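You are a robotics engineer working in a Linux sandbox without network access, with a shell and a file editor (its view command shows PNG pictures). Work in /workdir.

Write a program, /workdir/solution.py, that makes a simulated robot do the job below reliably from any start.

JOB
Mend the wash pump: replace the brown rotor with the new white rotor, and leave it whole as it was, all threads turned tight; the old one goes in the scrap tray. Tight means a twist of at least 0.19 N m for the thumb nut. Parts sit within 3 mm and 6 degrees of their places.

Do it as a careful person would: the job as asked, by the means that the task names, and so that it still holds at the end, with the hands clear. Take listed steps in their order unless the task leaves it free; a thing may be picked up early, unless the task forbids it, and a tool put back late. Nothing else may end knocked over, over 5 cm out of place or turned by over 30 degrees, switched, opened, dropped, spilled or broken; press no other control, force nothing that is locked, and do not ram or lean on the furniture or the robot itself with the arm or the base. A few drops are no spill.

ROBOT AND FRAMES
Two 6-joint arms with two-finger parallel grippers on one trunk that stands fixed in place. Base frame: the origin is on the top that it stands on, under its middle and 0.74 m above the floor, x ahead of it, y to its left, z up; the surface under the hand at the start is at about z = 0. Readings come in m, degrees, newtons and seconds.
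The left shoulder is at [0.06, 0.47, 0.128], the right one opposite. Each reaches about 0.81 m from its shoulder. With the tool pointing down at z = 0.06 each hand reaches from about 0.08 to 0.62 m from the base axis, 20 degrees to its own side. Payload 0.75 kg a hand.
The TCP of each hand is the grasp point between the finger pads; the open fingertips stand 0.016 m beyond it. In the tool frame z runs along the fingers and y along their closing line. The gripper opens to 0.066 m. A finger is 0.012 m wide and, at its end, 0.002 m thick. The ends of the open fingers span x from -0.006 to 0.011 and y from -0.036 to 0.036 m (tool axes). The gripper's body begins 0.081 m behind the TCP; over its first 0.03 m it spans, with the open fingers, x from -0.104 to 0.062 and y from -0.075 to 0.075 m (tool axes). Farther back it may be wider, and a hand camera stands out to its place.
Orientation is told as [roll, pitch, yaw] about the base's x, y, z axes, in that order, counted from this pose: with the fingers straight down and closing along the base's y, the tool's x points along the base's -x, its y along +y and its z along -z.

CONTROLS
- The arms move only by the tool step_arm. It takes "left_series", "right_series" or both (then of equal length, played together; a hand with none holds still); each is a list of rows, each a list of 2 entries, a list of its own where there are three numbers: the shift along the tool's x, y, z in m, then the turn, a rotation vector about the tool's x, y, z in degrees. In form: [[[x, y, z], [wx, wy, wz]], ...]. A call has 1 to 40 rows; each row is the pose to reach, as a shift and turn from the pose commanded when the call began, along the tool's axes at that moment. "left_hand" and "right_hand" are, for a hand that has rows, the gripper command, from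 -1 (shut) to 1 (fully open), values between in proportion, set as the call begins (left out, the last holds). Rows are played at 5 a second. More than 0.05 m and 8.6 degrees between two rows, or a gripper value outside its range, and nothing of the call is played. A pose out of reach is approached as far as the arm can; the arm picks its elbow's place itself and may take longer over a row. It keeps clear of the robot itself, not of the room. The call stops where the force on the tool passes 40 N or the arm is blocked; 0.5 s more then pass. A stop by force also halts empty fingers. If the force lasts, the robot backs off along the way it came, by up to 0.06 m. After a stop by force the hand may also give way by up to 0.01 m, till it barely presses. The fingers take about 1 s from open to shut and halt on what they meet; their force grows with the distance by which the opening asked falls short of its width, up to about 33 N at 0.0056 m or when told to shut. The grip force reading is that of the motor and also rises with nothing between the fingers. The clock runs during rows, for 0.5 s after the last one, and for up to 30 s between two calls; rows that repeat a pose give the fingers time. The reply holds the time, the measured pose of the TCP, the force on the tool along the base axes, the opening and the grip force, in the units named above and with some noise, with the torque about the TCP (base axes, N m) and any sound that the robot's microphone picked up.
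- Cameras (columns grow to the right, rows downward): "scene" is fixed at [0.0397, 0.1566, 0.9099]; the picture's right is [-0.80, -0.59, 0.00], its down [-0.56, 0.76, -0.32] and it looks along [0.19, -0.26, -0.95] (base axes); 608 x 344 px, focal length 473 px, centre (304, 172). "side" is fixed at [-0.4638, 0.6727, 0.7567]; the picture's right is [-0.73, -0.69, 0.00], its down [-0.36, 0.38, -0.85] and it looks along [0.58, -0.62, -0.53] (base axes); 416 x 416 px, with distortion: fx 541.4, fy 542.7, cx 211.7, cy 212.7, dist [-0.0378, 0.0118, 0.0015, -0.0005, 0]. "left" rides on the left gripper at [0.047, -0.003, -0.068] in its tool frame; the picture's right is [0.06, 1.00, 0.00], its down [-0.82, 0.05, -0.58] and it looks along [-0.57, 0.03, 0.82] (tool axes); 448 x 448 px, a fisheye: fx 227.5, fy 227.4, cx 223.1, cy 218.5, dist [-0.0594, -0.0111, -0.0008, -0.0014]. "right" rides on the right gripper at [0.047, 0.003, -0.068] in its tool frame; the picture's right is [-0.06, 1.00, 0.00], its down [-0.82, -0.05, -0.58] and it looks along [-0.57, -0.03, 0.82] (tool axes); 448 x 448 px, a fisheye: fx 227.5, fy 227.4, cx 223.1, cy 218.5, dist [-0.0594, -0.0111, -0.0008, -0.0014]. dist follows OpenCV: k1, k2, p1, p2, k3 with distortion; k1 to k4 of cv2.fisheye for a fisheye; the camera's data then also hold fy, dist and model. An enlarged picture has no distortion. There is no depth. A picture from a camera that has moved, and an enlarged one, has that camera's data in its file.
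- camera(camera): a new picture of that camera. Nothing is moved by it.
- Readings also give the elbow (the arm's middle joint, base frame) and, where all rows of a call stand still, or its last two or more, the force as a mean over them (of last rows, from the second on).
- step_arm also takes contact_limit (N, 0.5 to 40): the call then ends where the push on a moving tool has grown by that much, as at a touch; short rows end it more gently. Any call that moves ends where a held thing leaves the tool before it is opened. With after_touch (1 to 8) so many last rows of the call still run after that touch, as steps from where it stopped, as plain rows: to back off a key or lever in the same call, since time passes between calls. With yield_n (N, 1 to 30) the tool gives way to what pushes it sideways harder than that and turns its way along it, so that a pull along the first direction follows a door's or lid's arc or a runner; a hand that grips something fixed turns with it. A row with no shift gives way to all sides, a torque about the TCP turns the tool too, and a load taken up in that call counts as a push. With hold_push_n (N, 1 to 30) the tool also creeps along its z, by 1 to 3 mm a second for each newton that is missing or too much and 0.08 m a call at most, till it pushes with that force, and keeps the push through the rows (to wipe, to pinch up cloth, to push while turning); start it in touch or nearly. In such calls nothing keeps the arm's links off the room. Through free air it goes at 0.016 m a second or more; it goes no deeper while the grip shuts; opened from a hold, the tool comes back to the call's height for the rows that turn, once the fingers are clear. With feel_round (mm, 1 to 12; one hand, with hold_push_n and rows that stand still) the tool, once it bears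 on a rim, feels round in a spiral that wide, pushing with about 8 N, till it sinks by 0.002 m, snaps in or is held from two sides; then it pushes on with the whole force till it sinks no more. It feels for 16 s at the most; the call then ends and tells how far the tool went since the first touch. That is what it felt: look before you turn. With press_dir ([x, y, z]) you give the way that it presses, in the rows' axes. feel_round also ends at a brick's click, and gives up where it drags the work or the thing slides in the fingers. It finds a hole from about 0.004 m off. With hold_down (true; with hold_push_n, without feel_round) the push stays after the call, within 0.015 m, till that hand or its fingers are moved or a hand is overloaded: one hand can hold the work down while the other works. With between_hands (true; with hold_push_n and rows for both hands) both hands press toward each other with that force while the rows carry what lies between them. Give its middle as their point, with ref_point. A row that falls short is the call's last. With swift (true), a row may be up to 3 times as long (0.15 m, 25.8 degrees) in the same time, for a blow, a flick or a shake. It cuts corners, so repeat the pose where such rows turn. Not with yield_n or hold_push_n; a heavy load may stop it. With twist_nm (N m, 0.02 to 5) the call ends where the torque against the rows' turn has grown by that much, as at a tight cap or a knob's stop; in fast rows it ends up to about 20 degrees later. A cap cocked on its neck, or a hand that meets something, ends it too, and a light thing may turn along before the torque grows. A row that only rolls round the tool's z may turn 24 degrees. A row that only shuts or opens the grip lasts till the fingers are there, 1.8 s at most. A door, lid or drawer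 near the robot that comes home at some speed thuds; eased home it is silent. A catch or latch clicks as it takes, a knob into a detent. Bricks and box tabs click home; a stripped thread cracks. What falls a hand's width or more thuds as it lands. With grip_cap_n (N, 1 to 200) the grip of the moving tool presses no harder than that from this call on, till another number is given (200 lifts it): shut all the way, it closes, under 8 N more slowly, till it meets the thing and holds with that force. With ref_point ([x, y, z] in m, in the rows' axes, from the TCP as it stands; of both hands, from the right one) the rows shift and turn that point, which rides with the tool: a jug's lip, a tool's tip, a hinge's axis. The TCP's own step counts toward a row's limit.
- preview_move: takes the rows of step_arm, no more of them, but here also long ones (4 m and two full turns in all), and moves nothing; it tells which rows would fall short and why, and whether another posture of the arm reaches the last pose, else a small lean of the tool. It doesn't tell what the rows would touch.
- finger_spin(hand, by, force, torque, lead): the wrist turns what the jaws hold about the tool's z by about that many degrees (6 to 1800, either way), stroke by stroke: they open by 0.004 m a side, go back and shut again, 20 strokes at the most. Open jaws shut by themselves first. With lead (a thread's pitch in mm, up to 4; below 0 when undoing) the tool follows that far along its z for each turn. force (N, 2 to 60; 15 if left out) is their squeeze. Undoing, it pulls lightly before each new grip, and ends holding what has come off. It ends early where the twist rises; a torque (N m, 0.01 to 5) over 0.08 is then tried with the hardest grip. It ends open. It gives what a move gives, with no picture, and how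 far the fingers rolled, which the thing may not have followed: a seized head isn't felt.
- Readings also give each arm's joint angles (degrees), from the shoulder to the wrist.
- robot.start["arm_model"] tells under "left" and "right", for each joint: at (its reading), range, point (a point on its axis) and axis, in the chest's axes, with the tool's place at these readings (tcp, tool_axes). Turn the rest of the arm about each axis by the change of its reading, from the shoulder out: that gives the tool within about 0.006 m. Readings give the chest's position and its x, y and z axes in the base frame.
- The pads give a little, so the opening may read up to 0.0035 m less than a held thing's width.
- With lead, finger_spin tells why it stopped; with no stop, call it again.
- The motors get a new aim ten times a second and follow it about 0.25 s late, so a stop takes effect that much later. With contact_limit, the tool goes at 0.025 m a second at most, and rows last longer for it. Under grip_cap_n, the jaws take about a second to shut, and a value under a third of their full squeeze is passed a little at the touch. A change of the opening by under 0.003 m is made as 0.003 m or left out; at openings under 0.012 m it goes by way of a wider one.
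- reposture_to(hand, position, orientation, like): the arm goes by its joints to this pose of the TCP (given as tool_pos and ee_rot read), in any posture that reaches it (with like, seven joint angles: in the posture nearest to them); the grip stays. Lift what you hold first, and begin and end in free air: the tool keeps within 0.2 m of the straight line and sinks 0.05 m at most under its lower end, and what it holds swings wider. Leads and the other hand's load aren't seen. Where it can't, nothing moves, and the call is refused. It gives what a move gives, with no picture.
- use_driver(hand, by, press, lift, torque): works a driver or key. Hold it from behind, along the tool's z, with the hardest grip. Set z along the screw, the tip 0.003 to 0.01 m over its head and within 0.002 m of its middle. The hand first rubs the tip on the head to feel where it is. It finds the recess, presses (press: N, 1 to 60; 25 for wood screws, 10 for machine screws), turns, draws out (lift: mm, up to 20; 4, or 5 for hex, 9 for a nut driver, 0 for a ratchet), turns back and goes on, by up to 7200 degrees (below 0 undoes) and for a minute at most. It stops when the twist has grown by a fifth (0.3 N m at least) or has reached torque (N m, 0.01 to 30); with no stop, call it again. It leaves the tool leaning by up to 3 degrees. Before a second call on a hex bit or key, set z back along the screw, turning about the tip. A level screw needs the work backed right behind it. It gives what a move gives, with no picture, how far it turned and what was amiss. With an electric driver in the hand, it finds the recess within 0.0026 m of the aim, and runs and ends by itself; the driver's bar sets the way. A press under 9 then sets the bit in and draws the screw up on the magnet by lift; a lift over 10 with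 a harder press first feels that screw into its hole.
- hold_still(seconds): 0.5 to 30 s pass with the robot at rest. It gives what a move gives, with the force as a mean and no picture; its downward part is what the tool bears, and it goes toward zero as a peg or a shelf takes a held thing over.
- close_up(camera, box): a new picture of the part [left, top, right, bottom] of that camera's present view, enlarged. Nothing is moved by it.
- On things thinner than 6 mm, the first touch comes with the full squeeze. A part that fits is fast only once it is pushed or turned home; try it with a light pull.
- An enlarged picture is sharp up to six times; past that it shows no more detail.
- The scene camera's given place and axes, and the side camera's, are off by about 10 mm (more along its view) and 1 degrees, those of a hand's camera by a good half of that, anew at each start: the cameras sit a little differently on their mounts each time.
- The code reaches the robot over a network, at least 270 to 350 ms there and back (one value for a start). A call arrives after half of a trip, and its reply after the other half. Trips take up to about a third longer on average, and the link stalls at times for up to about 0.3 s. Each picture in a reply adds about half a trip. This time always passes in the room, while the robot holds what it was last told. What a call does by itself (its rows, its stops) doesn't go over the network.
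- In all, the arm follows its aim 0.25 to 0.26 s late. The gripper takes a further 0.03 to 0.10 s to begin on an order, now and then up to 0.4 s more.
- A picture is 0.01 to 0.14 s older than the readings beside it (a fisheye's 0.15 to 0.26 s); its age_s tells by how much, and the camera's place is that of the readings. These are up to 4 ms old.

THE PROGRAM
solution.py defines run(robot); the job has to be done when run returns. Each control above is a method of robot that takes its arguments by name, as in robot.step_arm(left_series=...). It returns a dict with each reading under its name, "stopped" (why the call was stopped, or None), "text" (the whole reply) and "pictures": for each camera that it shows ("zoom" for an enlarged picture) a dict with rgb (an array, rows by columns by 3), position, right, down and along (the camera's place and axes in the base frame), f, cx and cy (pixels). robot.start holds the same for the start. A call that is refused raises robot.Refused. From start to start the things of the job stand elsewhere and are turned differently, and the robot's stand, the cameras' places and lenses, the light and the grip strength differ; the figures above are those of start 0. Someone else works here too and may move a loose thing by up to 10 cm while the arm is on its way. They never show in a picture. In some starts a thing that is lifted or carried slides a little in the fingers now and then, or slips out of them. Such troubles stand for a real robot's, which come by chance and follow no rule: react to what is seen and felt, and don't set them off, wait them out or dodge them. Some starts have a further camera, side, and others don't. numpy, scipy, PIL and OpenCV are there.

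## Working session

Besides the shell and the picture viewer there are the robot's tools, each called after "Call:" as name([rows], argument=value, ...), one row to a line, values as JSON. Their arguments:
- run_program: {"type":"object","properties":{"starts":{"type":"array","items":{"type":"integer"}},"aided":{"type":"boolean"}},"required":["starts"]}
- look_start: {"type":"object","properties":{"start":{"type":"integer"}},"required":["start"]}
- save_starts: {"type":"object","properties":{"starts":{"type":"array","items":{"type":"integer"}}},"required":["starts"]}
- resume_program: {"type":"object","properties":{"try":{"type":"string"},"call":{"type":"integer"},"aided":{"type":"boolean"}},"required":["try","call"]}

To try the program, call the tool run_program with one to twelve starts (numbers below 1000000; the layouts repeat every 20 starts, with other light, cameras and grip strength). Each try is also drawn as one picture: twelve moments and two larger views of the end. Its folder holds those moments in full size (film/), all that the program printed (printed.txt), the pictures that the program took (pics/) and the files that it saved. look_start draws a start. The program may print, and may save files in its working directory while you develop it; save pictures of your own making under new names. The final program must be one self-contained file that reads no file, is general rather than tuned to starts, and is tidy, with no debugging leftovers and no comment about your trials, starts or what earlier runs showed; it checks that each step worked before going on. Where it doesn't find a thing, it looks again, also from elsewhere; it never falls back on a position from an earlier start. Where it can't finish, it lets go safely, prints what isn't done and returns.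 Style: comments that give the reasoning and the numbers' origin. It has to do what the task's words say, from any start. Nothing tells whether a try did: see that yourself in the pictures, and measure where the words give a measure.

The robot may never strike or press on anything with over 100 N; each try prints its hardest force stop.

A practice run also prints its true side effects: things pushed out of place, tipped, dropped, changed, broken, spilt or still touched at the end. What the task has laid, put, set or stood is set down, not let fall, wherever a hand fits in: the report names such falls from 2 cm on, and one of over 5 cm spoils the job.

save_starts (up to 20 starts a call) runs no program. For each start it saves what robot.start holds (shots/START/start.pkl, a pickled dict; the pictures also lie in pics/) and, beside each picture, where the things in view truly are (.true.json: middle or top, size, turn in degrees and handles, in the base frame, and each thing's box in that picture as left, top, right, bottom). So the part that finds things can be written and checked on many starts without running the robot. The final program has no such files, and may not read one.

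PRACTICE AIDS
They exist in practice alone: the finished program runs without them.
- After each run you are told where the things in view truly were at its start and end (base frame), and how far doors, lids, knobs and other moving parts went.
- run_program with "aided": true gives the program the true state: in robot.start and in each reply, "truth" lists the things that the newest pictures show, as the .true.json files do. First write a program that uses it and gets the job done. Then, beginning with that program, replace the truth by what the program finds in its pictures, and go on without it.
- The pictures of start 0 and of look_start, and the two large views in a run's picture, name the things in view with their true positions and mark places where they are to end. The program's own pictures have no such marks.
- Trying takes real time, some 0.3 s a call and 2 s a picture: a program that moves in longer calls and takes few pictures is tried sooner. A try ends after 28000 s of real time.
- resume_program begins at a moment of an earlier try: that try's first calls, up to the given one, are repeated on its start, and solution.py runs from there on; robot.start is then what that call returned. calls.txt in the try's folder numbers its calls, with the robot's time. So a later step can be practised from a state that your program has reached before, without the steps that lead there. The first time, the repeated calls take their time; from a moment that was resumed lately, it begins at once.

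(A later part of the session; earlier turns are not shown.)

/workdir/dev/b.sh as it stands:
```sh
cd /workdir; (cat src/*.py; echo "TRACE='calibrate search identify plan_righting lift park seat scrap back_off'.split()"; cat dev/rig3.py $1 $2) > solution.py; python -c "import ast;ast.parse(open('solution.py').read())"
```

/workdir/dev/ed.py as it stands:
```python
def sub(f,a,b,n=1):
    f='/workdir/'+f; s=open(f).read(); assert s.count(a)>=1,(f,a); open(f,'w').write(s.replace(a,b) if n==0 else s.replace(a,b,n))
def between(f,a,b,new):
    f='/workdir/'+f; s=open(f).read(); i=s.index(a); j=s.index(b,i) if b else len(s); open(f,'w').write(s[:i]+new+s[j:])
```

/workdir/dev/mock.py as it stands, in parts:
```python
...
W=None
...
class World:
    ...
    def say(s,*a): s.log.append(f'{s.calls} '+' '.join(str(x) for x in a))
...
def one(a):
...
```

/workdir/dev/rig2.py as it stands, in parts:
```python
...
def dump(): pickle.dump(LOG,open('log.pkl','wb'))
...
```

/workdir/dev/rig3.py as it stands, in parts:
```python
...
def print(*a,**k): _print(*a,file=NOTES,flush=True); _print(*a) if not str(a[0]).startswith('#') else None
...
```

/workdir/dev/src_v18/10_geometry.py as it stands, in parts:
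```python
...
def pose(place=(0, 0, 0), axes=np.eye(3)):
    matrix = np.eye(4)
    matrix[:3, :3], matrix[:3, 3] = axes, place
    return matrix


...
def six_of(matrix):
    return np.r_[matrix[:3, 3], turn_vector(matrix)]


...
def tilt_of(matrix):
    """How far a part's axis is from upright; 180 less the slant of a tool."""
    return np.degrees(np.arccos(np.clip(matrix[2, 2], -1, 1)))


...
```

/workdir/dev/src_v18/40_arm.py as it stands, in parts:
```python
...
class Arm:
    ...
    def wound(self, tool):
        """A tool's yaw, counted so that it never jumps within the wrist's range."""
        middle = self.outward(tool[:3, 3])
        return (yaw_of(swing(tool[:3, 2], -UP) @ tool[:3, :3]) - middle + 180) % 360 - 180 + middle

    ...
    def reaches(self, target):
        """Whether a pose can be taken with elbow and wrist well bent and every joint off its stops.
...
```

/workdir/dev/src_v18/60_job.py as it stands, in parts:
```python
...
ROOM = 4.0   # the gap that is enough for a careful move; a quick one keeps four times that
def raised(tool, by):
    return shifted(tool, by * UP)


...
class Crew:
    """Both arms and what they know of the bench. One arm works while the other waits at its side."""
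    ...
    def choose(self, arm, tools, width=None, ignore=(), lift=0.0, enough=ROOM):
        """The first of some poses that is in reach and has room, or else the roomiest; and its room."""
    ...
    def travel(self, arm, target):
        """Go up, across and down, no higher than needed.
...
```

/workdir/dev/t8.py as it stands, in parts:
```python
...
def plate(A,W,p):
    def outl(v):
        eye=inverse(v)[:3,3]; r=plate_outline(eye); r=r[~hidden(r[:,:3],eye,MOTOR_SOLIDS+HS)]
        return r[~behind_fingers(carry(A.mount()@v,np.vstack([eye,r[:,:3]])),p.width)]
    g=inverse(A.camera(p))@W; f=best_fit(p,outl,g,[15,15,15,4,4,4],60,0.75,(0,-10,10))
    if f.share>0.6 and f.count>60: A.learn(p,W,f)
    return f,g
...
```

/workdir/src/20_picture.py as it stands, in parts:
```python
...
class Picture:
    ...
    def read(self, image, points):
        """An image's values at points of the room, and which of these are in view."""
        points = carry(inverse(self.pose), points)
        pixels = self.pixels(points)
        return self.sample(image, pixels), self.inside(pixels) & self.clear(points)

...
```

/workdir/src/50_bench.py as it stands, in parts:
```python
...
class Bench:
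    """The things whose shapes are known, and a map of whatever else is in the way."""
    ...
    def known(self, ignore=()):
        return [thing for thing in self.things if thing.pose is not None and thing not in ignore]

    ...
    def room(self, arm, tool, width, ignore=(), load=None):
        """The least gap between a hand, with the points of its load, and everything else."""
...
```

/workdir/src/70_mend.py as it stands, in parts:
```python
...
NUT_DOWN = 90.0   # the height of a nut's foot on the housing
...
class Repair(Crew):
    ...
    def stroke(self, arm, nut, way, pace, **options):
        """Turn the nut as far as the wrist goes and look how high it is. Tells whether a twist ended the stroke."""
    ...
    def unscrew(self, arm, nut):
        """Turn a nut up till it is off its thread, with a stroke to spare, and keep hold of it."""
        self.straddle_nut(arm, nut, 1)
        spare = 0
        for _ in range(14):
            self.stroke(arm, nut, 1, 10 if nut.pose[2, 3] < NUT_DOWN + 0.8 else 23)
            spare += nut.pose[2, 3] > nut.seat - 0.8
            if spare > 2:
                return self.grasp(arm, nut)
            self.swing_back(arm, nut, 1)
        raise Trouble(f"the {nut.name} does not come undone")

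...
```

View /workdir/pics/m.png

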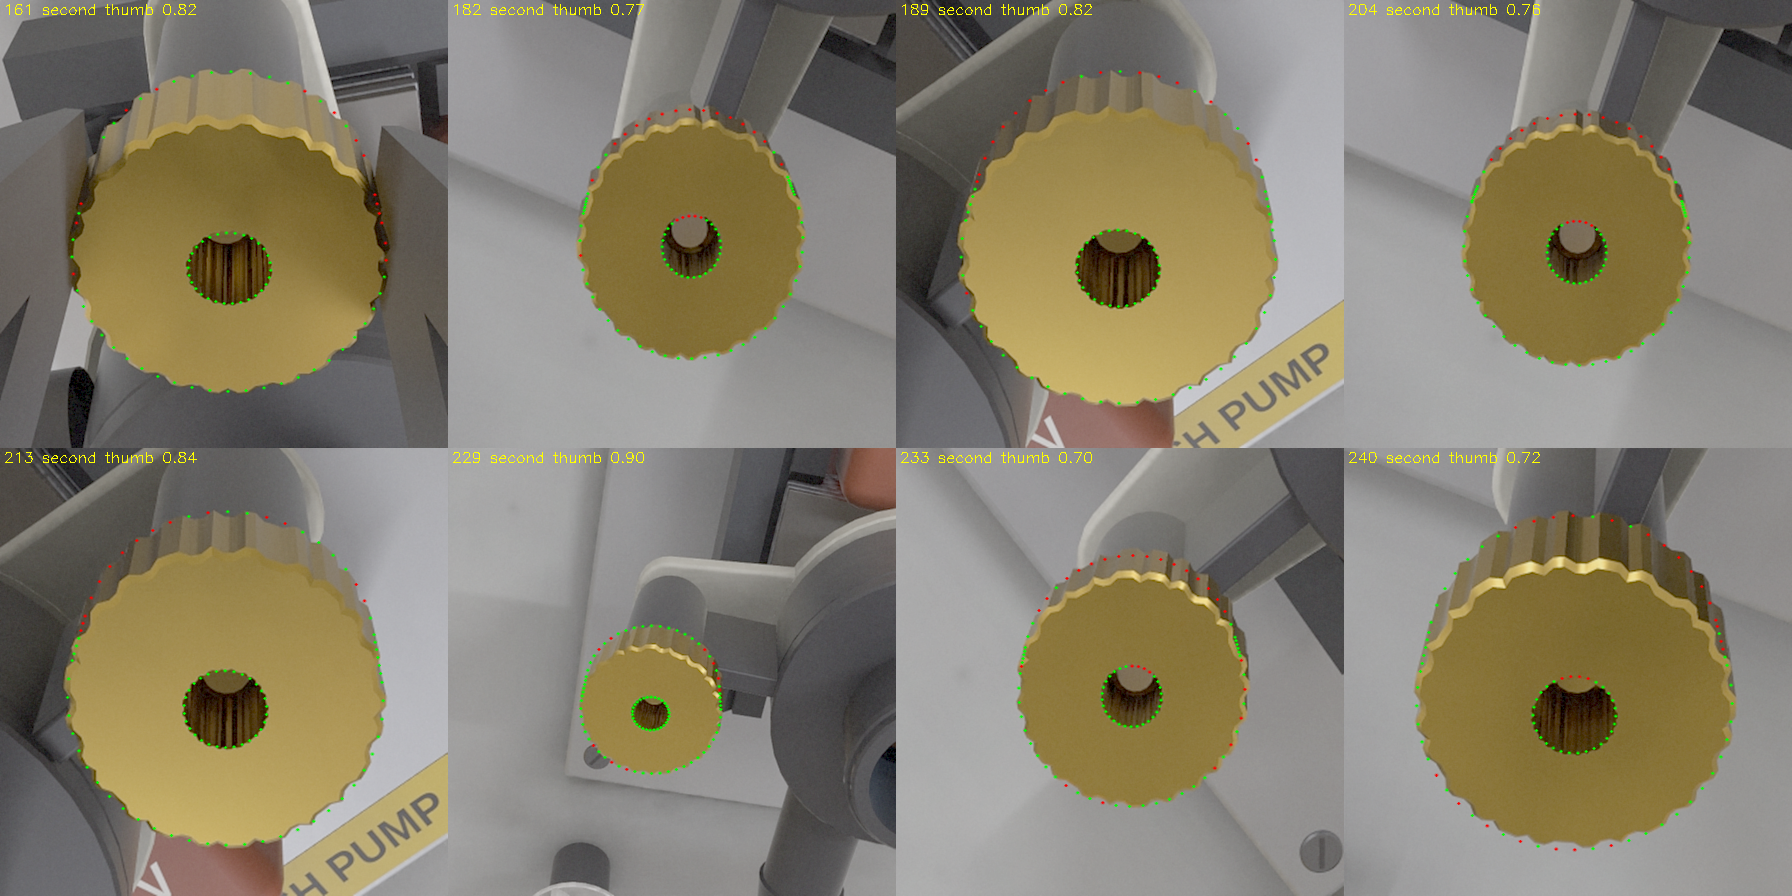

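```bash
cd /workdir; python - <<'EOF'
exec(open('dev/ed.py').read())
sub('src/70_mend.py','''        for _ in range(14):
            self.stroke(arm, nut, 1, 10 if nut.pose[2, 3] < NUT_DOWN + 0.8 else 23)
''','''        for count in range(14):
            self.stroke(arm, nut, 1, 10 if count == 0 or nut.pose[2, 3] < NUT_DOWN + 0.8 else 23)   # slowly while it may be stiff
''')
EOF
cat dev/mock.py; export OMP_NUM_THREADS=1; timeout 560 python dev/mock.py 0 1 16 9 11 0 4 7 2>&1 | tail -20
```

```text
# kinematic dry run with mocked vision: tests the planning and the recovery logic
exec(open('/workdir/dev/tools.py').read())
import traceback,time,io,contextlib
from types import SimpleNamespace as NS
from multiprocessing import Pool
W=None
def note(*a): pass
class World:
    class Refused(Exception): pass
    def __init__(s,layout,seed,p):
        s.rng=np.random.default_rng(seed); s.p=p; s.log=[]; s.calls=0; s.clock=0; s.drops=0; s.hits={}
        s.start=pickle.load(open(f'/workdir/shots/{layout}/start.pkl','rb')); T={}
        for f in glob.glob(f'/workdir/shots/{layout}/pics/*.true.json'):
            for x in json.load(open(f))['things']: T[x['name']]=x
        T.setdefault('leaflet',dict(centre=[0.52,0.15,0],yaw=-90))
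        c=lambda n:1000*np.array(T[n]['centre'])*(1,1,0)
        P=upright(c('pump motor')+(14,0,0))
        s.plate,s.motor=Plate('plate',P),Motor('motor',P); s.mast=Mast('mast',np.eye(4))
        s.leaflet=Leaflet('leaflet',upright(c('leaflet'),T['leaflet']['yaw']+90)@pose((-96.5,0,0)))
        s.trueleaf=Thing('leaflet',s.leaflet.pose); s.trueleaf.solids=[(x+15,-190,x+15,190,15,0,min(2*x,265)) for x in range(2,190,6)]
        s.tray=Thing('tray',upright(c('scrap tray'),T['scrap tray']['yaw'])); s.tray.solids=[(-73,y,73,y,2,0,30) for y in (-53,53)]+[(x,-53,x,53,2,0,30) for x in (-73,73)]
        s.parts={p.name:p for p in [Nut('first thumb nut',P@pose((0,52,90))),Nut('second thumb nut',P@pose((0,-52,90))),Housing('housing',P@pose((0,0,58))),Ring('diffuser ring',P@pose((0,0,58))),Rotor('brown rotor'),Rotor('white rotor')]}
        s.parts['brown rotor'].pose=P@pose((0,0,32)); s.parts['white rotor'].pose=upright(c('white rotor'))
        s.bench=Bench([s.plate,s.motor,s.mast,s.trueleaf,s.tray]+list(s.parts.values()))
        s.arms={}
        for side in('left','right'):
            ch=Chain(s.start,side); q=np.array(s.start[side+'_joint angles'])[Chain.JOINTS]
            s.arms[side]=NS(chain=ch,q=q,tool=ch.solve(q)[0],width=66.,held=None,shoulder=ch.points[1],side=side)
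        s.start.update(s.reply())
    def say(s,*a): s.log.append(f'{s.calls} '+' '.join(str(x) for x in a))
    def reply(s,stopped=None,text=''):
        r=dict(stopped=stopped,text=text,clock=s.clock)
        for side,a in s.arms.items():
            r.update({side+'_tool_pos':a.tool[:3,3]/1000,side+'_ee_rot':Rotation.from_matrix(a.tool[:3,:3]@FINGERS_DOWN).as_euler('xyz',degrees=True),side+'_joint angles':np.insert(a.q,2,0),side+'_width':a.width/1000,side+'_torque':[0,0,getattr(a,'twist',0.1)]})
        return r
    def stud(s,p):
        l=carry(inverse(s.plate.pose),p.pose[:3,3]); return isinstance(p,Nut) and min(length(l[:2]-(0,y)) for y in STUDS)<2 and l[2]<97
    def rest(s,p,xy,tilt,yaw):
        if isinstance(p,Housing) and tilt==90: axes=turn([0,0,yaw])@turn([0,-90,0])
        elif isinstance(p,Housing) and tilt==120: axes=turn([0,0,yaw])@turn([0,s.rng.choice([-120,120]),0])
        else: axes=turn([0,0,yaw])@turn([tilt,0,0])
        l=carry(inverse(s.tray.pose),np.r_[xy,0]); z=4*(abs(l[0])<73 and abs(l[1])<53)
        p.pose=pose(np.r_[xy-axes[:2,2]*p.height/2,z-(p.skin()@axes[2]).min()],axes)
    def free(s,p): return all(distances(carry(inverse(t.pose),carry(p.pose,p.skin(-0.3))),t.solids).min()>0 for t in s.bench.things if t is not p) and distances(carry(inverse(s.plate.pose),p.middle[None]*(1,1,0)),s.plate.solids)[0]>0
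    def fall(s,p):
        at=p.middle[:2]; s.drops+=1
        for k in range(500):
            s.rest(p,at+s.rng.normal(0,45+k/4,2),s.rng.choice(p.rests),s.rng.uniform(0,360))
            if s.free(p): break
        s.say('DROP',p.name,p.middle.round(),round(tilt_of(p.pose)))
    def step_arm(s,**k):
        s.calls+=1; side='left' if 'left_series' in k else 'right'; a=s.arms[side]; rows=k[side+'_series']; text=''
        assert 1<=len(rows)<=40
        where=[f.name for f in traceback.extract_stack() if f.filename.endswith(('60_job.py','70_mend.py')) and f.name not in('run','persist','move_part','put')]
        if side+'_hand' in k:
            w=33*(k[side+'_hand']+1)
            if w==0 and not a.held:
                a.width=0
                for p in s.parts.values():
                    l=carry(inverse(a.tool)@p.pose,(0,0,p.waist+4))
                    if length(l[:2])<12 and -8<l[2]<16: a.held=p; p.grip=inverse(a.tool)@p.pose; a.width=2*p.radius-0.8; a.z0=a.tool[2,3]; a.slip=s.rng.random()<s.p and s.drops<3; break
            elif w>0:
                a.width=w; p=a.held; a.held=None
                if p is not None and p.pose[2,3]<28 or p is not None and tilt_of(p.pose)>10:
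                    t=tilt_of(p.pose); low=carry(p.pose,p.skin())[:,2].min(); n=min(p.rests,key=lambda r:abs(r-t)+(0 if r else 15))
                    if low>12: s.say('LET FALL',p.name,low)
                    yaw=yaw_of(p.pose) if t<10 else np.degrees(np.arctan2(p.pose[0,2],-p.pose[1,2]))
                    if isinstance(p,Housing) and n: yaw=yaw_of(p.pose)
                    s.rest(p,p.middle[:2],n,yaw); s.say('set',p.name,p.middle.round(),round(t),'->',n)
                elif p is not None and not s.stud(p): p.pose[2,3]=max(p.pose[2,3],p.seat)
        t0=a.tool; last=np.eye(4)
        for i,(sh,ro) in enumerate(rows):
            n=nudge(np.r_[1000*np.array(sh),ro]); d=six_of(inverse(last)@n); last=n; s.clock+=0.2
            if length(d[:3])>50 or length(d[3:])>(24 if length(d[3:5])<1e-6 else 8.6): raise s.Refused(f'row {d}')
            q,miss=a.chain.angles_for(t0@n,a.q)
            if miss>0.5: text='out of reach'; s.hits['reach '+'>'.join(where)]=miss
            old=a.tool; a.q=q; a.tool=a.chain.solve(q)[0]; p=a.held
            if p is not None and s.stud(p) and where[-1] in('stroke','tighten'):
                z=p.pose[2,3]-d[5]/360; a.twist=0.1+max(0,90-z)*360*0.012; p.pose[2,3]=min(z,96); p.grip=inverse(a.tool)@p.pose
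                if z<90-0.03 and 'twist_nm' in k: return s.reply('twist')
            elif p is not None:
                p.pose=a.tool@p.grip
                if a.slip and a.tool[2,3]>a.z0+20: a.held=None; a.width=0; s.fall(p); return s.reply('held thing left the tool')
            if length(d)>4 or i==len(rows)-1:
                for t in s.bench.things:
                    if t is p or t not in(s.mast,s.trueleaf) and a.tool[2,3]>190: continue
                    load=carry(p.grip,p.skin()) if p is not None and where[-1] in('travel',) else None
                    r=Bench.room(NS(heights=s.bench.heights,known=lambda ig:[t]),a,a.tool,a.width,(),load)
                    if r<-4.5: key=f'hit {t.name} '+'>'.join(where); s.hits[key]=min(r,s.hits.get(key,0))
        return s.reply(None,text)
    def truemap(s):
        m=np.zeros(GRID.shape[:2],bool)
        l=carry(inverse(s.tray.pose),GRID); m|=(np.abs(l[...,0])<78)&(np.abs(l[...,1])<58)
        for t in s.bench.things:
            near=np.linalg.norm(GRID-t.pose[:3,3]*(1,1,0),axis=-1)<t.span+60
            for z in(4,12,25): m[near]|=distances(carry(inverse(t.pose),GRID[near]+z*UP),t.solids)<1
        return m
def _picture(self,points=None): W.calls+=1; return NS(pose=self.tool@self.mount())
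Arm.picture=_picture
def _sight(self,arm,thing,slack,reach=25,depths=(0,),least=0.5):
    W.calls+=1; t=W.parts.get(thing.name)
    if t is None: return True
    if length(t.middle-thing.middle)>15 or t.pose[:3,2]@thing.pose[:3,2]<0.9: return False
    thing.pose=t.pose.copy(); return True
Crew.sight=_sight
def _see_plate(self,arm,guess=None): W.calls+=1; arm.learnt=True; return True
Crew.see_plate=_see_plate
def _scene(self): self.leaflet.pose=W.leaflet.pose; return NS(pose=pose((40,150,910)))
Crew.scene_picture=_scene
best_fit=lambda *a,**k:NS(share=1,view=a[2])
find_pump=lambda p:W.plate.pose
find_tray=lambda p:W.tray.pose[:3,3]+4*UP if length((p.pose-W.tray.pose)[:2,3])<0.8*p.pose[2,3] else None
def _survey(self,picture):
    eye=picture.pose[:3,3]; seen=np.linalg.norm(GRID-eye,axis=-1)<1.45*eye[2]; plain=~W.truemap()
    shown=~self.hides(GRID[seen],eye,margin=5)
    self.bare[seen],self.clutter[seen]=shown&plain[seen],shown&~plain[seen]
    self.heights=30.0*cv2.morphologyEx(self.clutter.astype(np.uint8),cv2.MORPH_OPEN,np.ones((2,2),np.uint8))
Bench.survey=_survey
def spots_like(picture,part,tops):
    c=carry(W.parts[part.name].pose,part.heart*UP); c[2]=part.heart
    return c[None] if length((picture.pose[:3,3]-c)[:2])<(0.9 if picture.pose[2,3]>250 else 1.5)*picture.pose[2,3] else np.zeros((0,3))
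likely_poses=lambda picture,part,spot,sup:[W.parts[part.name].pose]
def _judge(self,arm,picture,part,guesses):
    t=W.parts[part.name]; return [NS(pose=t.pose.copy(),share=float(length((g-t.pose)[:3,3])<12),colour=1,worth=1) for g in guesses]
Repair.judge=_judge
import functools
_hp=hand_points; _hpc=functools.lru_cache(None)(_hp); hand_points=lambda w:_hpc(round(w))
WIGGLE=WIGGLE[-8:]*0
def one(a):
    global W
    W=World(*a); t=time.process_time(); out=io.StringIO()
    class O:
        def write(s,x): x.strip() and W.say('>>',x)
    with contextlib.redirect_stdout(O()):
        try: run(W)
        except Exception: W.say(traceback.format_exc())
    ok='mended' in W.log[-1]
    L=W.log if (not ok or V) else [l for l in W.log if 'DROP' in l or '>>' in l and 'slipped' not in l and 'left the tool' not in l and 'mended' not in l]
    return f'== {a} {"ok" if ok else "FAIL"} calls {W.calls} cpu {time.process_time()-t:.0f}\n'+''.join('   '+l+'\n' for l in L)+''.join(f'   !! {k} {v:.1f}\n' for k,v in W.hits.items())
if __name__=='__main__':
    p=float(sys.argv[1]); seed=int(sys.argv[2]); L=[int(x) for x in sys.argv[3:]] or range(20); V=len(L)<3
    for r in Pool(2).imap(one,[(l,seed*100+l,p) for l in L]): print(r,end='',flush=True)
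== (16, 116, 0.0) FAIL calls 276 cpu 56
   102 set first thumb nut [184. 192.   7.] 0 -> 0
   157 set second thumb nut [184. 256.   7.] 0 -> 0
   185 set housing [296. 192.  28.] 0 -> 0
   212 set diffuser ring [120. 224.  12.] 0 -> 0
   244 set brown rotor [ 262. -177.   27.] 0 -> 0
   258 >> the right arm has no clear way; trying again
   265 >> the right arm has no clear way; trying again
   272 >> Stopped, since the right arm has no clear way. Not done: put in the white rotor, put in the diffuser ring, put in the housing, screw on the first thumb nut, screw on the second thumb nut, check that the first thumb nut is tight, take the hands away.
== (9, 109, 0.0) ok calls 471 cpu 55
== (11, 111, 0.0) ok calls 459 cpu 45
== (0, 100, 0.0) ok calls 460 cpu 51
== (4, 104, 0.0) ok calls 455 cpu 48
== (7, 107, 0.0) ok calls 466 cpu 53
```

```bash
cd /workdir; cat > dev/m2.py <<'EOF'
exec(open('/workdir/dev/mock.py').read().split("if __name__")[0])
V=True
_tr=Crew.travel
def tr(self,arm,target):
    try: _tr(self,arm,target)
    except Trouble as e:
        W.say('TRAVEL',arm.side,six_of(arm.tool).round(),round(arm.wound(arm.tool)),round(self.room(arm,arm.tool),1),'->',target[:3,3].round(),round(arm.wound(target)),round(tilt_of(target)),round(self.room(arm,target),1),[f.name for f in traceback.extract_stack()][-6:],arm.held and arm.held.name, 'plate',self.plate.pose[:3,3],'wr',self.new_rotor.pose[:3,3] if self.new_rotor.pose is not None else None)
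        b=self.bench; pickle.dump((arm.tool,target),open('/tmp/tr.pkl','wb'))
        for t in b.known([arm.held]):
            W.say('   ',t.name,[round(Bench.room(NS(heights=b.heights,known=lambda ig:[t]),arm,raised(x,h),arm.width,(),None)) for x in (arm.tool,target) for h in (0,30,60,100,150)])
        raise
Crew.travel=tr
print(one((int(sys.argv[1]),int(sys.argv[2])*100+int(sys.argv[1]),float(sys.argv[3]))))
EOF
OMP_NUM_THREADS=1 python dev/m2.py 16 1 0 | cut -c1-330 | head -24
```

```text
== (16, 116, 0.0) FAIL calls 276 cpu 50
   102 set first thumb nut [184. 192.   7.] 0 -> 0
   157 set second thumb nut [184. 256.   7.] 0 -> 0
   185 set housing [296. 192.  28.] 0 -> 0
   212 set diffuser ring [120. 224.  12.] 0 -> 0
   244 set brown rotor [ 262. -177.   27.] 0 -> 0
   258 TRAVEL right [ -80. -127.  127.  151.   98.    0.] 246 18.2 -> [ -73. -117.   77.] 141 180 -3.3 ['persist', 'put_in', 'move_part', 'take', 'straddle', 'tr'] None plate [170.  30.   0.] wr [ -73. -117.    0.]
   258     plate [112, 142, 172, 212, 262, 62, 92, 122, 162, 212]
   258     motor [112, 142, 172, 212, 262, 62, 92, 122, 162, 212]
   258     mast [18, 18, 12, 12, 4, -3, -3, -14, -14, -15]
   258     leaflet [112, 142, 172, 212, 262, 62, 92, 122, 162, 212]
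   258     first thumb nut [112, 142, 172, 212, 262, 62, 92, 122, 162, 212]
   258     second thumb nut [112, 142, 172, 212, 262, 62, 92, 122, 162, 212]
   258     housing [112, 142, 172, 212, 262, 62, 92, 122, 162, 212]
   258     diffuser ring [112, 142, 172, 212, 262, 62, 92, 122, 162, 212]
   258     brown rotor [112, 142, 172, 212, 262, 62, 92, 122, 162, 212]
   258     white rotor [66, 96, 126, 166, 216, 17, 46, 76, 116, 166]
   258 >> the right arm has no clear way; trying again
   265 TRAVEL right [ -80. -127.  127. -151.  -98.   -0.] 246 18.2 -> [ -73. -117.   77.] 141 180 -3.3 ['persist', 'put_in', 'move_part', 'take', 'straddle', 'tr'] None plate [170.  30.   0.] wr [ -73. -117.    0.]
   265     plate [112, 142, 172, 212, 262, 62, 92, 122, 162, 212]
   265     motor [112, 142, 172, 212, 262, 62, 92, 122, 162, 212]
   265     mast [18, 18, 12, 12, 4, -3, -3, -14, -14, -15]
   265     leaflet [112, 142, 172, 212, 262, 62, 92, 122, 162, 212]
   265     first thumb nut [112, 142, 172, 212, 262, 62, 92, 122, 162, 212]
```

```bash
cd /workdir; python - <<'EOF'
exec(open('dev/ed.py').read())
between('src/60_job.py','    def choose(self','    def travel(','''    def choose(self, arm, tools, width=None, ignore=(), lift=0.0, enough=ROOM):
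        """The first of some poses that is in reach and has room, also lift higher, or else the roomiest; and its room."""
        best, most = None, -np.inf
        for tool in tools:
            room = np.inf
            for tried in (tool, raised(tool, lift))[:2 if lift else 1]:
                room = min(room, self.room(arm, tried, width, ignore, loaded=False))
                if room <= most + 0.5 or not arm.reaches(tried):
                    break
            else:
                best, most = tool, room
                if room >= enough:
                    break
        return best, most

''')
EOF
export OMP_NUM_THREADS=1; timeout 570 python dev/mock.py 0 1 16 1 2 3 5 6 8 10 12 13 14 15 17 18 19 2>&1 | tail -40
```

```text
== (16, 116, 0.0) ok calls 469 cpu 65
== (1, 101, 0.0) ok calls 462 cpu 55
== (2, 102, 0.0) ok calls 459 cpu 57
== (3, 103, 0.0) ok calls 462 cpu 64
== (5, 105, 0.0) ok calls 459 cpu 57
== (6, 106, 0.0) ok calls 461 cpu 49
== (8, 108, 0.0) ok calls 458 cpu 48
== (10, 110, 0.0) ok calls 467 cpu 58
== (12, 112, 0.0) ok calls 461 cpu 59
== (13, 113, 0.0) ok calls 457 cpu 47
== (14, 114, 0.0) ok calls 461 cpu 53
== (15, 115, 0.0) ok calls 458 cpu 48
== (17, 117, 0.0) ok calls 460 cpu 48
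== (18, 118, 0.0) ok calls 457 cpu 45
== (19, 119, 0.0) ok calls 457 cpu 48
```

```bash
cd /workdir; sh dev/b.sh dev/exp_slip.py; rm -rf dev/src_v20; cp -r src dev/src_v20; (OMP_NUM_THREADS=1 nohup python dev/mock.py 0.25 5 > /tmp/mock5.txt 2>&1 &) ; sleep 3; wc solution.py
```

```text
  2072  12618 102262 solution.py
```

Call:
run_program(starts=[40,41,42,45,47,50,51,52,54,55,56,59], aided=true)

```text
start 40: the program ran to its end; ended at 1158 s after 398 calls; force stops 1, the hardest at 40 N; side effects: wj rotor worn was dropped, not set down; picture: runs/020_start40/film.png
truly, at the start (base frame, m): pump motor middle [0.156, 0.03, 0.055], turned -90.0 degrees; white rotor middle [0.29, 0.13, 0.023], turned -134.0 degrees; pump housing middle [0.186, 0.03, 0.086], turned -90.0 degrees; thumb nut middle [0.17, 0.082, 0.097], turned -90.0 degrees; thumb nut middle [0.17, -0.022, 0.097], turned -90.0 degrees; scrap top [0.274, -0.157, 0.004], turned -77.0 degrees; scrap tray middle [0.274, -0.157, 0.015], turned -77.0 degrees; leaflet middle [0.496, -0.004, 0.133], turned -81.0 degrees
truly, at the end (base frame, m): pump motor middle [0.156, 0.03, 0.055], turned -90.0 degrees; white rotor middle [0.29, 0.13, 0.023], turned -134.0 degrees; diffuser ring middle [0.132, 0.25, 0.013], turned -91.0 degrees; pump housing middle [0.035, 0.141, 0.028], turned 13.0 degrees; thumb nut middle [0.195, 0.189, 0.007], turned -5.0 degrees; thumb nut middle [0.23, 0.255, 0.007], turned 23.0 degrees; brown rotor middle [0.171, -0.081, 0.014], turned -151.0 degrees; scrap top [0.276, -0.158, 0.004], turned -77.0 degrees; scrap tray middle [0.276, -0.158, 0.015], turned -77.0 degrees
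injected slip housingcarry; trying again
the fingers have not closed on the housing; trying again
the left arm was stopped: stopped in row 8 (left hand): the force on the tool passed its limit at 40 N (the readings are from after the stop); the commanded pose is now the measured one; trying again
the left arm has no clear way; trying again
injected slip brown rotorcarry; trying again
there is no room to take the fallen brown rotor; trying again
there is no room to take the fallen brown rotor; trying again
Stopped, since there is no room to take the fallen brown rotor. Not done: put the brown rotor in the scrap tray, put in the white rotor, put in the diffuser ring, put in the housing, screw on the first thumb nut, screw on the second thumb nut, check that the first thumb nut is tight, take the hands away.
real 1609 cpu 193

start 41: the program ran to its end; ended at 1500 s after 566 calls; force stops 0; side effects: none; picture: runs/020_start41/film.png
truly, at the start (base frame, m): pump motor middle [0.206, 0.03, 0.055], turned -90.0 degrees; white rotor middle [0.155, -0.1, 0.023], turned -164.0 degrees; diffuser ring middle [0.22, 0.03, 0.071], turned -90.0 degrees; pump housing middle [0.236, 0.03, 0.086], turned -90.0 degrees; thumb nut middle [0.22, 0.082, 0.097], turned -90.0 degrees; thumb nut middle [0.22, -0.022, 0.097], turned -90.0 degrees; brown rotor middle [0.22, 0.03, 0.055], turned -90.0 degrees; scrap top [0.335, -0.171, 0.004], turned -96.0 degrees; scrap tray middle [0.335, -0.171, 0.015], turned -96.0 degrees; leaflet middle [0.594, -0.086, 0.133], turned -83.0 degrees
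truly, at the end (base frame, m): pump motor middle [0.205, 0.029, 0.055], turned -90.0 degrees; white rotor middle [0.16, -0.099, 0.023], turned -170.0 degrees; diffuser ring middle [0.241, 0.271, 0.013], turned -89.0 degrees; pump housing middle [0.115, 0.202, 0.028], turned -92.0 degrees; thumb nut middle [0.21, 0.207, 0.007], turned 74.0 degrees; thumb nut middle [0.274, 0.208, 0.007], turned -92.0 degrees; brown rotor middle [0.338, -0.165, 0.027], turned -119.0 degrees; scrap top [0.335, -0.171, 0.004], turned -96.0 degrees; scrap tray middle [0.335, -0.171, 0.015], turned -96.0 degrees
injected slip second thumb nuttop; trying again
injected slip white rotortop; trying again
the white rotor is nowhere to be seen; trying again
the white rotor is nowhere to be seen; trying again
Stopped, since the white rotor is nowhere to be seen. Not done: put in the white rotor, put in the diffuser ring, put in the housing, screw on the first thumb nut, screw on the second thumb nut, check that the first thumb nut is tight, take the hands away.
real 1786 cpu 138

start 42: the program ran to its end; ended at 2058 s after 729 calls; force stops 0; side effects: none; picture: runs/020_start42/film.png
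truly, at the start (base frame, m): pump motor middle [0.156, 0.08, 0.055], turned -90.0 degrees; white rotor middle [0.076, 0.204, 0.023], turned -120.0 degrees; diffuser ring middle [0.17, 0.08, 0.071], turned -90.0 degrees; pump housing middle [0.186, 0.08, 0.086], turned -90.0 degrees; thumb nut middle [0.17, 0.132, 0.097], turned -90.0 degrees; thumb nut middle [0.17, 0.028, 0.097], turned -90.0 degrees; scrap top [0.23, -0.181, 0.004], turned -82.0 degrees; leaflet middle [0.456, -0.013, 0.133], turned -83.0 degrees; scrap tray middle [0.23, -0.181, 0.015], turned -82.0 degrees
truly, at the end (base frame, m): pump motor middle [0.156, 0.08, 0.055], turned -91.0 degrees; white rotor middle [0.17, 0.08, 0.055], turned -109.0 degrees; pump housing middle [0.186, 0.079, 0.086], turned -91.0 degrees; thumb nut middle [0.171, 0.132, 0.097], turned 131.0 degrees; thumb nut middle [0.169, 0.028, 0.097], turned -174.0 degrees; brown rotor middle [0.229, -0.179, 0.027], turned -108.0 degrees; scrap top [0.23, -0.181, 0.004], turned -82.0 degrees; scrap tray middle [0.23, -0.181, 0.015], turned -82.0 degrees
injected slip first thumb nutcarry; trying again
there is no room to take the fallen first thumb nut; trying again
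injected slip diffuser ringcarry; trying again
the first thumb nut is no longer where it was; trying again
The pump is mended; twist on the nuts: 0.30 N m and 0.36 N m
real 3096 cpu 147

start 45: the program ran to its end; ended at 1800 s after 630 calls; force stops 0; side effects: none; picture: runs/020_start45/film.png
truly, at the start (base frame, m): pump motor middle [0.256, 0.08, 0.055], turned -90.0 degrees; white rotor middle [0.209, -0.045, 0.023], turned -46.0 degrees; diffuser ring middle [0.27, 0.08, 0.071], turned -90.0 degrees; pump housing middle [0.286, 0.08, 0.086], turned -90.0 degrees; thumb nut middle [0.27, 0.132, 0.097], turned -90.0 degrees; thumb nut middle [0.27, 0.028, 0.097], turned -90.0 degrees; scrap top [0.31, -0.131, 0.004], turned -95.0 degrees; scrap tray middle [0.31, -0.131, 0.015], turned -95.0 degrees; leaflet middle [0.559, -0.042, 0.133], turned -100.0 degrees
truly, at the end (base frame, m): pump motor middle [0.256, 0.08, 0.055], turned -91.0 degrees; white rotor middle [0.27, 0.081, 0.055], turned -169.0 degrees; pump housing middle [0.286, 0.08, 0.086], turned -91.0 degrees; thumb nut middle [0.271, 0.132, 0.097], turned 171.0 degrees; thumb nut middle [0.269, 0.028, 0.097], turned -158.0 degrees; brown rotor middle [0.31, -0.13, 0.027], turned -116.0 degrees; scrap top [0.31, -0.131, 0.004], turned -95.0 degrees; scrap tray middle [0.31, -0.131, 0.015], turned -95.0 degrees
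injected slip white rotorcarry; trying again
the white rotor is no longer where it was; trying again
The pump is mended; twist on the nuts: 0.39 N m and 0.30 N m
real 2630 cpu 91

start 47: the program ran to its end; ended at 2079 s after 678 calls; force stops 0; side effects: none; picture: runs/020_start47/film.png
truly, at the start (base frame, m): pump motor middle [0.256, 0.03, 0.055], turned -90.0 degrees; white rotor middle [0.069, -0.113, 0.023], turned 151.0 degrees; diffuser ring middle [0.27, 0.03, 0.071], turned -90.0 degrees; pump housing middle [0.286, 0.03, 0.086], turned -90.0 degrees; thumb nut middle [0.27, 0.082, 0.097], turned -90.0 degrees; thumb nut middle [0.27, -0.022, 0.097], turned -90.0 degrees; brown rotor middle [0.27, 0.03, 0.055], turned -90.0 degrees; scrap top [0.429, -0.148, 0.004], turned -96.0 degrees; scrap tray middle [0.429, -0.148, 0.015], turned -96.0 degrees; leaflet middle [0.642, 0.013, 0.133], turned -83.0 degrees
truly, at the end (base frame, m): pump motor middle [0.256, 0.03, 0.055], turned -91.0 degrees; white rotor middle [0.27, 0.03, 0.055], turned 144.0 degrees; pump housing middle [0.286, 0.029, 0.086], turned -91.0 degrees; thumb nut middle [0.271, 0.082, 0.097], turned 133.0 degrees; thumb nut middle [0.269, -0.022, 0.097], turned 51.0 degrees; brown rotor middle [0.434, -0.144, 0.027], turned 13.0 degrees; scrap top [0.429, -0.148, 0.004], turned -96.0 degrees; scrap tray middle [0.429, -0.148, 0.015], turned -96.0 degrees
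injected slip brown rotorcarry; trying again
the white rotor is no longer where it was; trying again
The pump is mended; twist on the nuts: 0.30 N m and 0.31 N m
real 2982 cpu 104

start 50: the program ran to its end; ended at 2476 s after 854 calls; force stops 0; side effects: none; picture: runs/020_start50/film.png
truly, at the start (base frame, m): pump motor middle [0.256, 0.03, 0.055], turned -90.0 degrees; white rotor middle [0.069, -0.068, 0.023], turned -33.0 degrees; diffuser ring middle [0.27, 0.03, 0.071], turned -90.0 degrees; pump housing middle [0.286, 0.03, 0.086], turned -90.0 degrees; thumb nut middle [0.27, 0.082, 0.097], turned -90.0 degrees; thumb nut middle [0.27, -0.022, 0.097], turned -90.0 degrees; scrap top [0.358, -0.138, 0.004], turned 13.0 degrees; scrap tray middle [0.358, -0.138, 0.015], turned 13.0 degrees; leaflet middle [0.588, 0.079, 0.133], turned -98.0 degrees
truly, at the end (base frame, m): pump motor middle [0.256, 0.03, 0.055], turned -91.0 degrees; white rotor middle [0.27, 0.031, 0.055], turned 79.0 degrees; pump housing middle [0.286, 0.03, 0.086], turned -92.0 degrees; thumb nut middle [0.271, 0.082, 0.097], turned 141.0 degrees; thumb nut middle [0.269, -0.022, 0.097], turned 179.0 degrees; brown rotor middle [0.357, -0.133, 0.027], turned -100.0 degrees; scrap top [0.358, -0.138, 0.004], turned 13.0 degrees; scrap tray middle [0.358, -0.138, 0.015], turned 13.0 degrees
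the left arm was stopped: stopped in row 11 (left hand): the held thing left the tool; the commanded pose is now the measured one; trying again
injected slip second thumb nutcarry; trying again
the second thumb nut cannot be made out; trying again
injected slip housingcarry; trying again
injected slip brown rotortop; trying again
The pump is mended; twist on the nuts: 0.30 N m and 0.30 N m
real 3723 cpu 273

start 51: the program ran to its end; ended at 791 s after 319 calls; force stops 0; side effects: none; picture: runs/020_start51/film.png
truly, at the start (base frame, m): pump motor middle [0.256, 0.13, 0.055], turned -90.0 degrees; white rotor middle [0.409, 0.112, 0.023], turned -76.0 degrees; diffuser ring middle [0.27, 0.13, 0.071], turned -90.0 degrees; pump housing middle [0.286, 0.13, 0.086], turned -90.0 degrees; thumb nut middle [0.27, 0.182, 0.097], turned -90.0 degrees; thumb nut middle [0.27, 0.078, 0.097], turned -90.0 degrees; brown rotor middle [0.27, 0.13, 0.055], turned -90.0 degrees; scrap top [0.453, -0.037, 0.004], turned -80.0 degrees
truly, at the end (base frame, m): pump motor middle [0.255, 0.129, 0.055], turned -89.0 degrees; white rotor middle [0.414, 0.111, 0.023], turned -76.0 degrees; diffuser ring middle [0.269, 0.364, 0.013], turned -89.0 degrees; pump housing middle [0.141, 0.286, 0.028], turned -89.0 degrees; thumb nut middle [0.236, 0.3, 0.007], turned 7.0 degrees; thumb nut middle [0.3, 0.301, 0.007], turned 11.0 degrees; brown rotor middle [0.39, 0.09, 0.014], turned -164.0 degrees; scrap top [0.453, -0.037, 0.004], turned -80.0 degrees
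injected slip brown rotortop; trying again
there is no room to take the fallen brown rotor; trying again
there is no room to take the fallen brown rotor; trying again
Stopped, since there is no room to take the fallen brown rotor. Not done: put the brown rotor in the scrap tray, put in the white rotor, put in the diffuser ring, put in the housing, screw on the first thumb nut, screw on the second thumb nut, check that the first thumb nut is tight, take the hands away.
real 1052 cpu 69

start 52: the program ran to its end; ended at 1786 s after 610 calls; force stops 0; side effects: none; picture: runs/020_start52/film.png
truly, at the start (base frame, m): pump motor middle [0.206, 0.03, 0.055], turned -90.0 degrees; white rotor middle [0.305, -0.065, 0.023], turned 40.0 degrees; diffuser ring middle [0.22, 0.03, 0.071], turned -90.0 degrees; pump housing middle [0.236, 0.03, 0.086], turned -90.0 degrees; thumb nut middle [0.22, 0.082, 0.097], turned -90.0 degrees; thumb nut middle [0.22, -0.022, 0.097], turned -90.0 degrees; brown rotor middle [0.22, 0.03, 0.055], turned -90.0 degrees; scrap top [0.27, -0.21, 0.004], turned -97.0 degrees; leaflet middle [0.477, 0.014, 0.133], turned -90.0 degrees; scrap tray middle [0.27, -0.21, 0.015], turned -97.0 degrees
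truly, at the end (base frame, m): pump motor middle [0.206, 0.03, 0.055], turned -91.0 degrees; white rotor middle [0.221, 0.03, 0.055], turned 38.0 degrees; pump housing middle [0.236, 0.029, 0.086], turned -91.0 degrees; thumb nut middle [0.221, 0.082, 0.097], turned -146.0 degrees; thumb nut middle [0.219, -0.022, 0.097], turned -166.0 degrees; brown rotor middle [0.27, -0.209, 0.027], turned -114.0 degrees; scrap top [0.27, -0.21, 0.004], turned -97.0 degrees; scrap tray middle [0.27, -0.21, 0.015], turned -97.0 degrees
injected slip first thumb nutcarry; trying again
The pump is mended; twist on the nuts: 0.33 N m and 0.30 N m
real 2785 cpu 95

start 54: the program ran to its end; ended at 2212 s after 784 calls; force stops 0; side effects: none; picture: runs/020_start54/film.png
truly, at the start (base frame, m): pump motor middle [0.256, 0.13, 0.055], turned -90.0 degrees; white rotor middle [0.102, -0.04, 0.023], turned -34.0 degrees; pump housing middle [0.286, 0.13, 0.086], turned -90.0 degrees; thumb nut middle [0.27, 0.182, 0.097], turned -90.0 degrees; thumb nut middle [0.27, 0.078, 0.097], turned -90.0 degrees; brown rotor middle [0.27, 0.13, 0.055], turned -90.0 degrees; scrap top [0.364, -0.123, 0.004], turned -101.0 degrees; scrap tray middle [0.364, -0.123, 0.015], turned -101.0 degrees; leaflet middle [0.608, 0.014, 0.133], turned -80.0 degrees
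truly, at the end (base frame, m): pump motor middle [0.256, 0.13, 0.055], turned -91.0 degrees; white rotor middle [0.271, 0.131, 0.055], turned -56.0 degrees; pump housing middle [0.286, 0.129, 0.086], turned -91.0 degrees; thumb nut middle [0.271, 0.182, 0.097], turned -5.0 degrees; thumb nut middle [0.269, 0.078, 0.097], turned 78.0 degrees; brown rotor middle [0.379, -0.116, 0.027], turned -113.0 degrees; scrap top [0.364, -0.123, 0.004], turned -101.0 degrees; scrap tray middle [0.364, -0.123, 0.015], turned -101.0 degrees
injected slip first thumb nuttop; trying again
the fingers have lost the first thumb nut; trying again
injected slip second thumb nutcarry; trying again
the left arm was stopped: stopped in row 7 (left hand): the held thing left the tool; the commanded pose is now the measured one; trying again
injected slip white rotortop; trying again
the left arm was stopped: stopped in row 7 (left hand): the held thing left the tool; the commanded pose is now the measured one; trying again
The pump is mended; twist on the nuts: 0.38 N m and 0.32 N m
real 3499 cpu 145

start 55: the program ran to its end; ended at 1846 s after 634 calls; force stops 0; side effects: none; picture: runs/020_start55/film.png
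truly, at the start (base frame, m): pump motor middle [0.256, 0.08, 0.055], turned -90.0 degrees; white rotor middle [0.124, 0.066, 0.023], turned -78.0 degrees; diffuser ring middle [0.27, 0.08, 0.071], turned -90.0 degrees; pump housing middle [0.286, 0.08, 0.086], turned -90.0 degrees; thumb nut middle [0.27, 0.132, 0.097], turned -90.0 degrees; thumb nut middle [0.27, 0.028, 0.097], turned -90.0 degrees; brown rotor middle [0.27, 0.08, 0.055], turned -90.0 degrees; scrap top [0.348, -0.119, 0.004], turned -69.0 degrees; scrap tray middle [0.348, -0.119, 0.015], turned -69.0 degrees; leaflet middle [0.584, 0.179, 0.133], turned -85.0 degrees
truly, at the end (base frame, m): pump motor middle [0.256, 0.08, 0.055], turned -91.0 degrees; white rotor middle [0.27, 0.079, 0.055], turned -61.0 degrees; pump housing middle [0.287, 0.079, 0.086], turned -91.0 degrees; thumb nut middle [0.271, 0.132, 0.097], turned -158.0 degrees; thumb nut middle [0.269, 0.028, 0.097], turned 164.0 degrees; brown rotor middle [0.351, -0.126, 0.027], turned -109.0 degrees; scrap top [0.348, -0.119, 0.004], turned -69.0 degrees; scrap tray middle [0.348, -0.119, 0.015], turned -69.0 degrees; leaflet middle [0.584, 0.179, 0.133], turned -85.0 degrees
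injected slip first thumb nutcarry; trying again
injected slip diffuser ringcarry; trying again
The pump is mended; twist on the nuts: 0.30 N m and 0.31 N m
real 2829 cpu 88

start 56: the program ran to its end; ended at 1055 s after 404 calls; force stops 0; side effects: none; picture: runs/020_start56/film.png
truly, at the start (base frame, m): pump motor middle [0.156, 0.03, 0.055], turned -90.0 degrees; white rotor middle [-0.073, -0.117, 0.023], turned -5.0 degrees; diffuser ring middle [0.17, 0.03, 0.071], turned -90.0 degrees; pump housing middle [0.186, 0.03, 0.086], turned -90.0 degrees; thumb nut middle [0.17, 0.082, 0.097], turned -90.0 degrees; thumb nut middle [0.17, -0.022, 0.097], turned -90.0 degrees; brown rotor middle [0.17, 0.03, 0.055], turned -90.0 degrees; scrap top [0.262, -0.177, 0.004], turned -109.0 degrees; scrap tray middle [0.262, -0.177, 0.015], turned -109.0 degrees; leaflet middle [0.52, 0.047, 0.133], turned -99.0 degrees
truly, at the end (base frame, m): pump motor middle [0.155, 0.03, 0.055], turned -90.0 degrees; white rotor middle [0.187, -0.095, 0.023], turned -3.0 degrees; diffuser ring middle [0.232, 0.25, 0.013], turned -90.0 degrees; pump housing middle [0.134, 0.266, 0.028], turned -128.0 degrees; thumb nut middle [0.151, 0.149, 0.007], turned 66.0 degrees; thumb nut middle [0.195, 0.191, 0.007], turned 74.0 degrees; brown rotor middle [0.26, -0.178, 0.027], turned -112.0 degrees; scrap top [0.262, -0.177, 0.004], turned -109.0 degrees; scrap tray middle [0.262, -0.177, 0.015], turned -109.0 degrees
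injected slip first thumb nutcarry; trying again
injected slip housingcarry; trying again
injected slip white rotortop; trying again
the right arm has no clear way; trying again
the right arm has no clear way; trying again
Stopped, since the right arm has no clear way. Not done: put in the white rotor, put in the diffuser ring, put in the housing, screw on the first thumb nut, screw on the second thumb nut, check that the first thumb nut is tight, take the hands away.
real 1246 cpu 92

start 59: the program ran to its end; ended at 540 s after 223 calls; force stops 0; side effects: none; picture: runs/020_start59/film.png
truly, at the start (base frame, m): pump motor middle [0.256, 0.08, 0.055], turned -90.0 degrees; white rotor middle [0.099, -0.131, 0.023], turned 88.0 degrees; pump housing middle [0.286, 0.08, 0.086], turned -90.0 degrees; thumb nut middle [0.27, 0.132, 0.097], turned -90.0 degrees; thumb nut middle [0.27, 0.028, 0.097], turned -90.0 degrees; scrap top [0.326, -0.088, 0.004], turned 81.0 degrees; scrap tray middle [0.326, -0.088, 0.015], turned 81.0 degrees; leaflet middle [0.545, -0.003, 0.133], turned -82.0 degrees
truly, at the end (base frame, m): pump motor middle [0.256, 0.08, 0.055], turned -90.0 degrees; white rotor middle [0.099, -0.131, 0.023], turned 88.0 degrees; pump housing middle [0.286, 0.08, 0.086], turned -90.0 degrees; thumb nut middle [0.166, 0.412, 0.007], turned 50.0 degrees; thumb nut middle [0.271, 0.028, 0.097], turned -90.0 degrees; scrap top [0.326, -0.088, 0.004], turned 81.0 degrees; scrap tray middle [0.326, -0.088, 0.015], turned 81.0 degrees
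injected slip first thumb nuttop; trying again
the first thumb nut cannot be made out; trying again
the first thumb nut cannot be made out; trying again
Stopped, since the first thumb nut cannot be made out. Not done: take off the first thumb nut, take off the second thumb nut, take off the housing, take off the diffuser ring, put the brown rotor in the scrap tray, put in the white rotor, put in the diffuser ring, put in the housing, screw on the first thumb nut, screw on the second thumb nut, check that the first thumb nut is tight, take the hands away.
real 736 cpu 97
```

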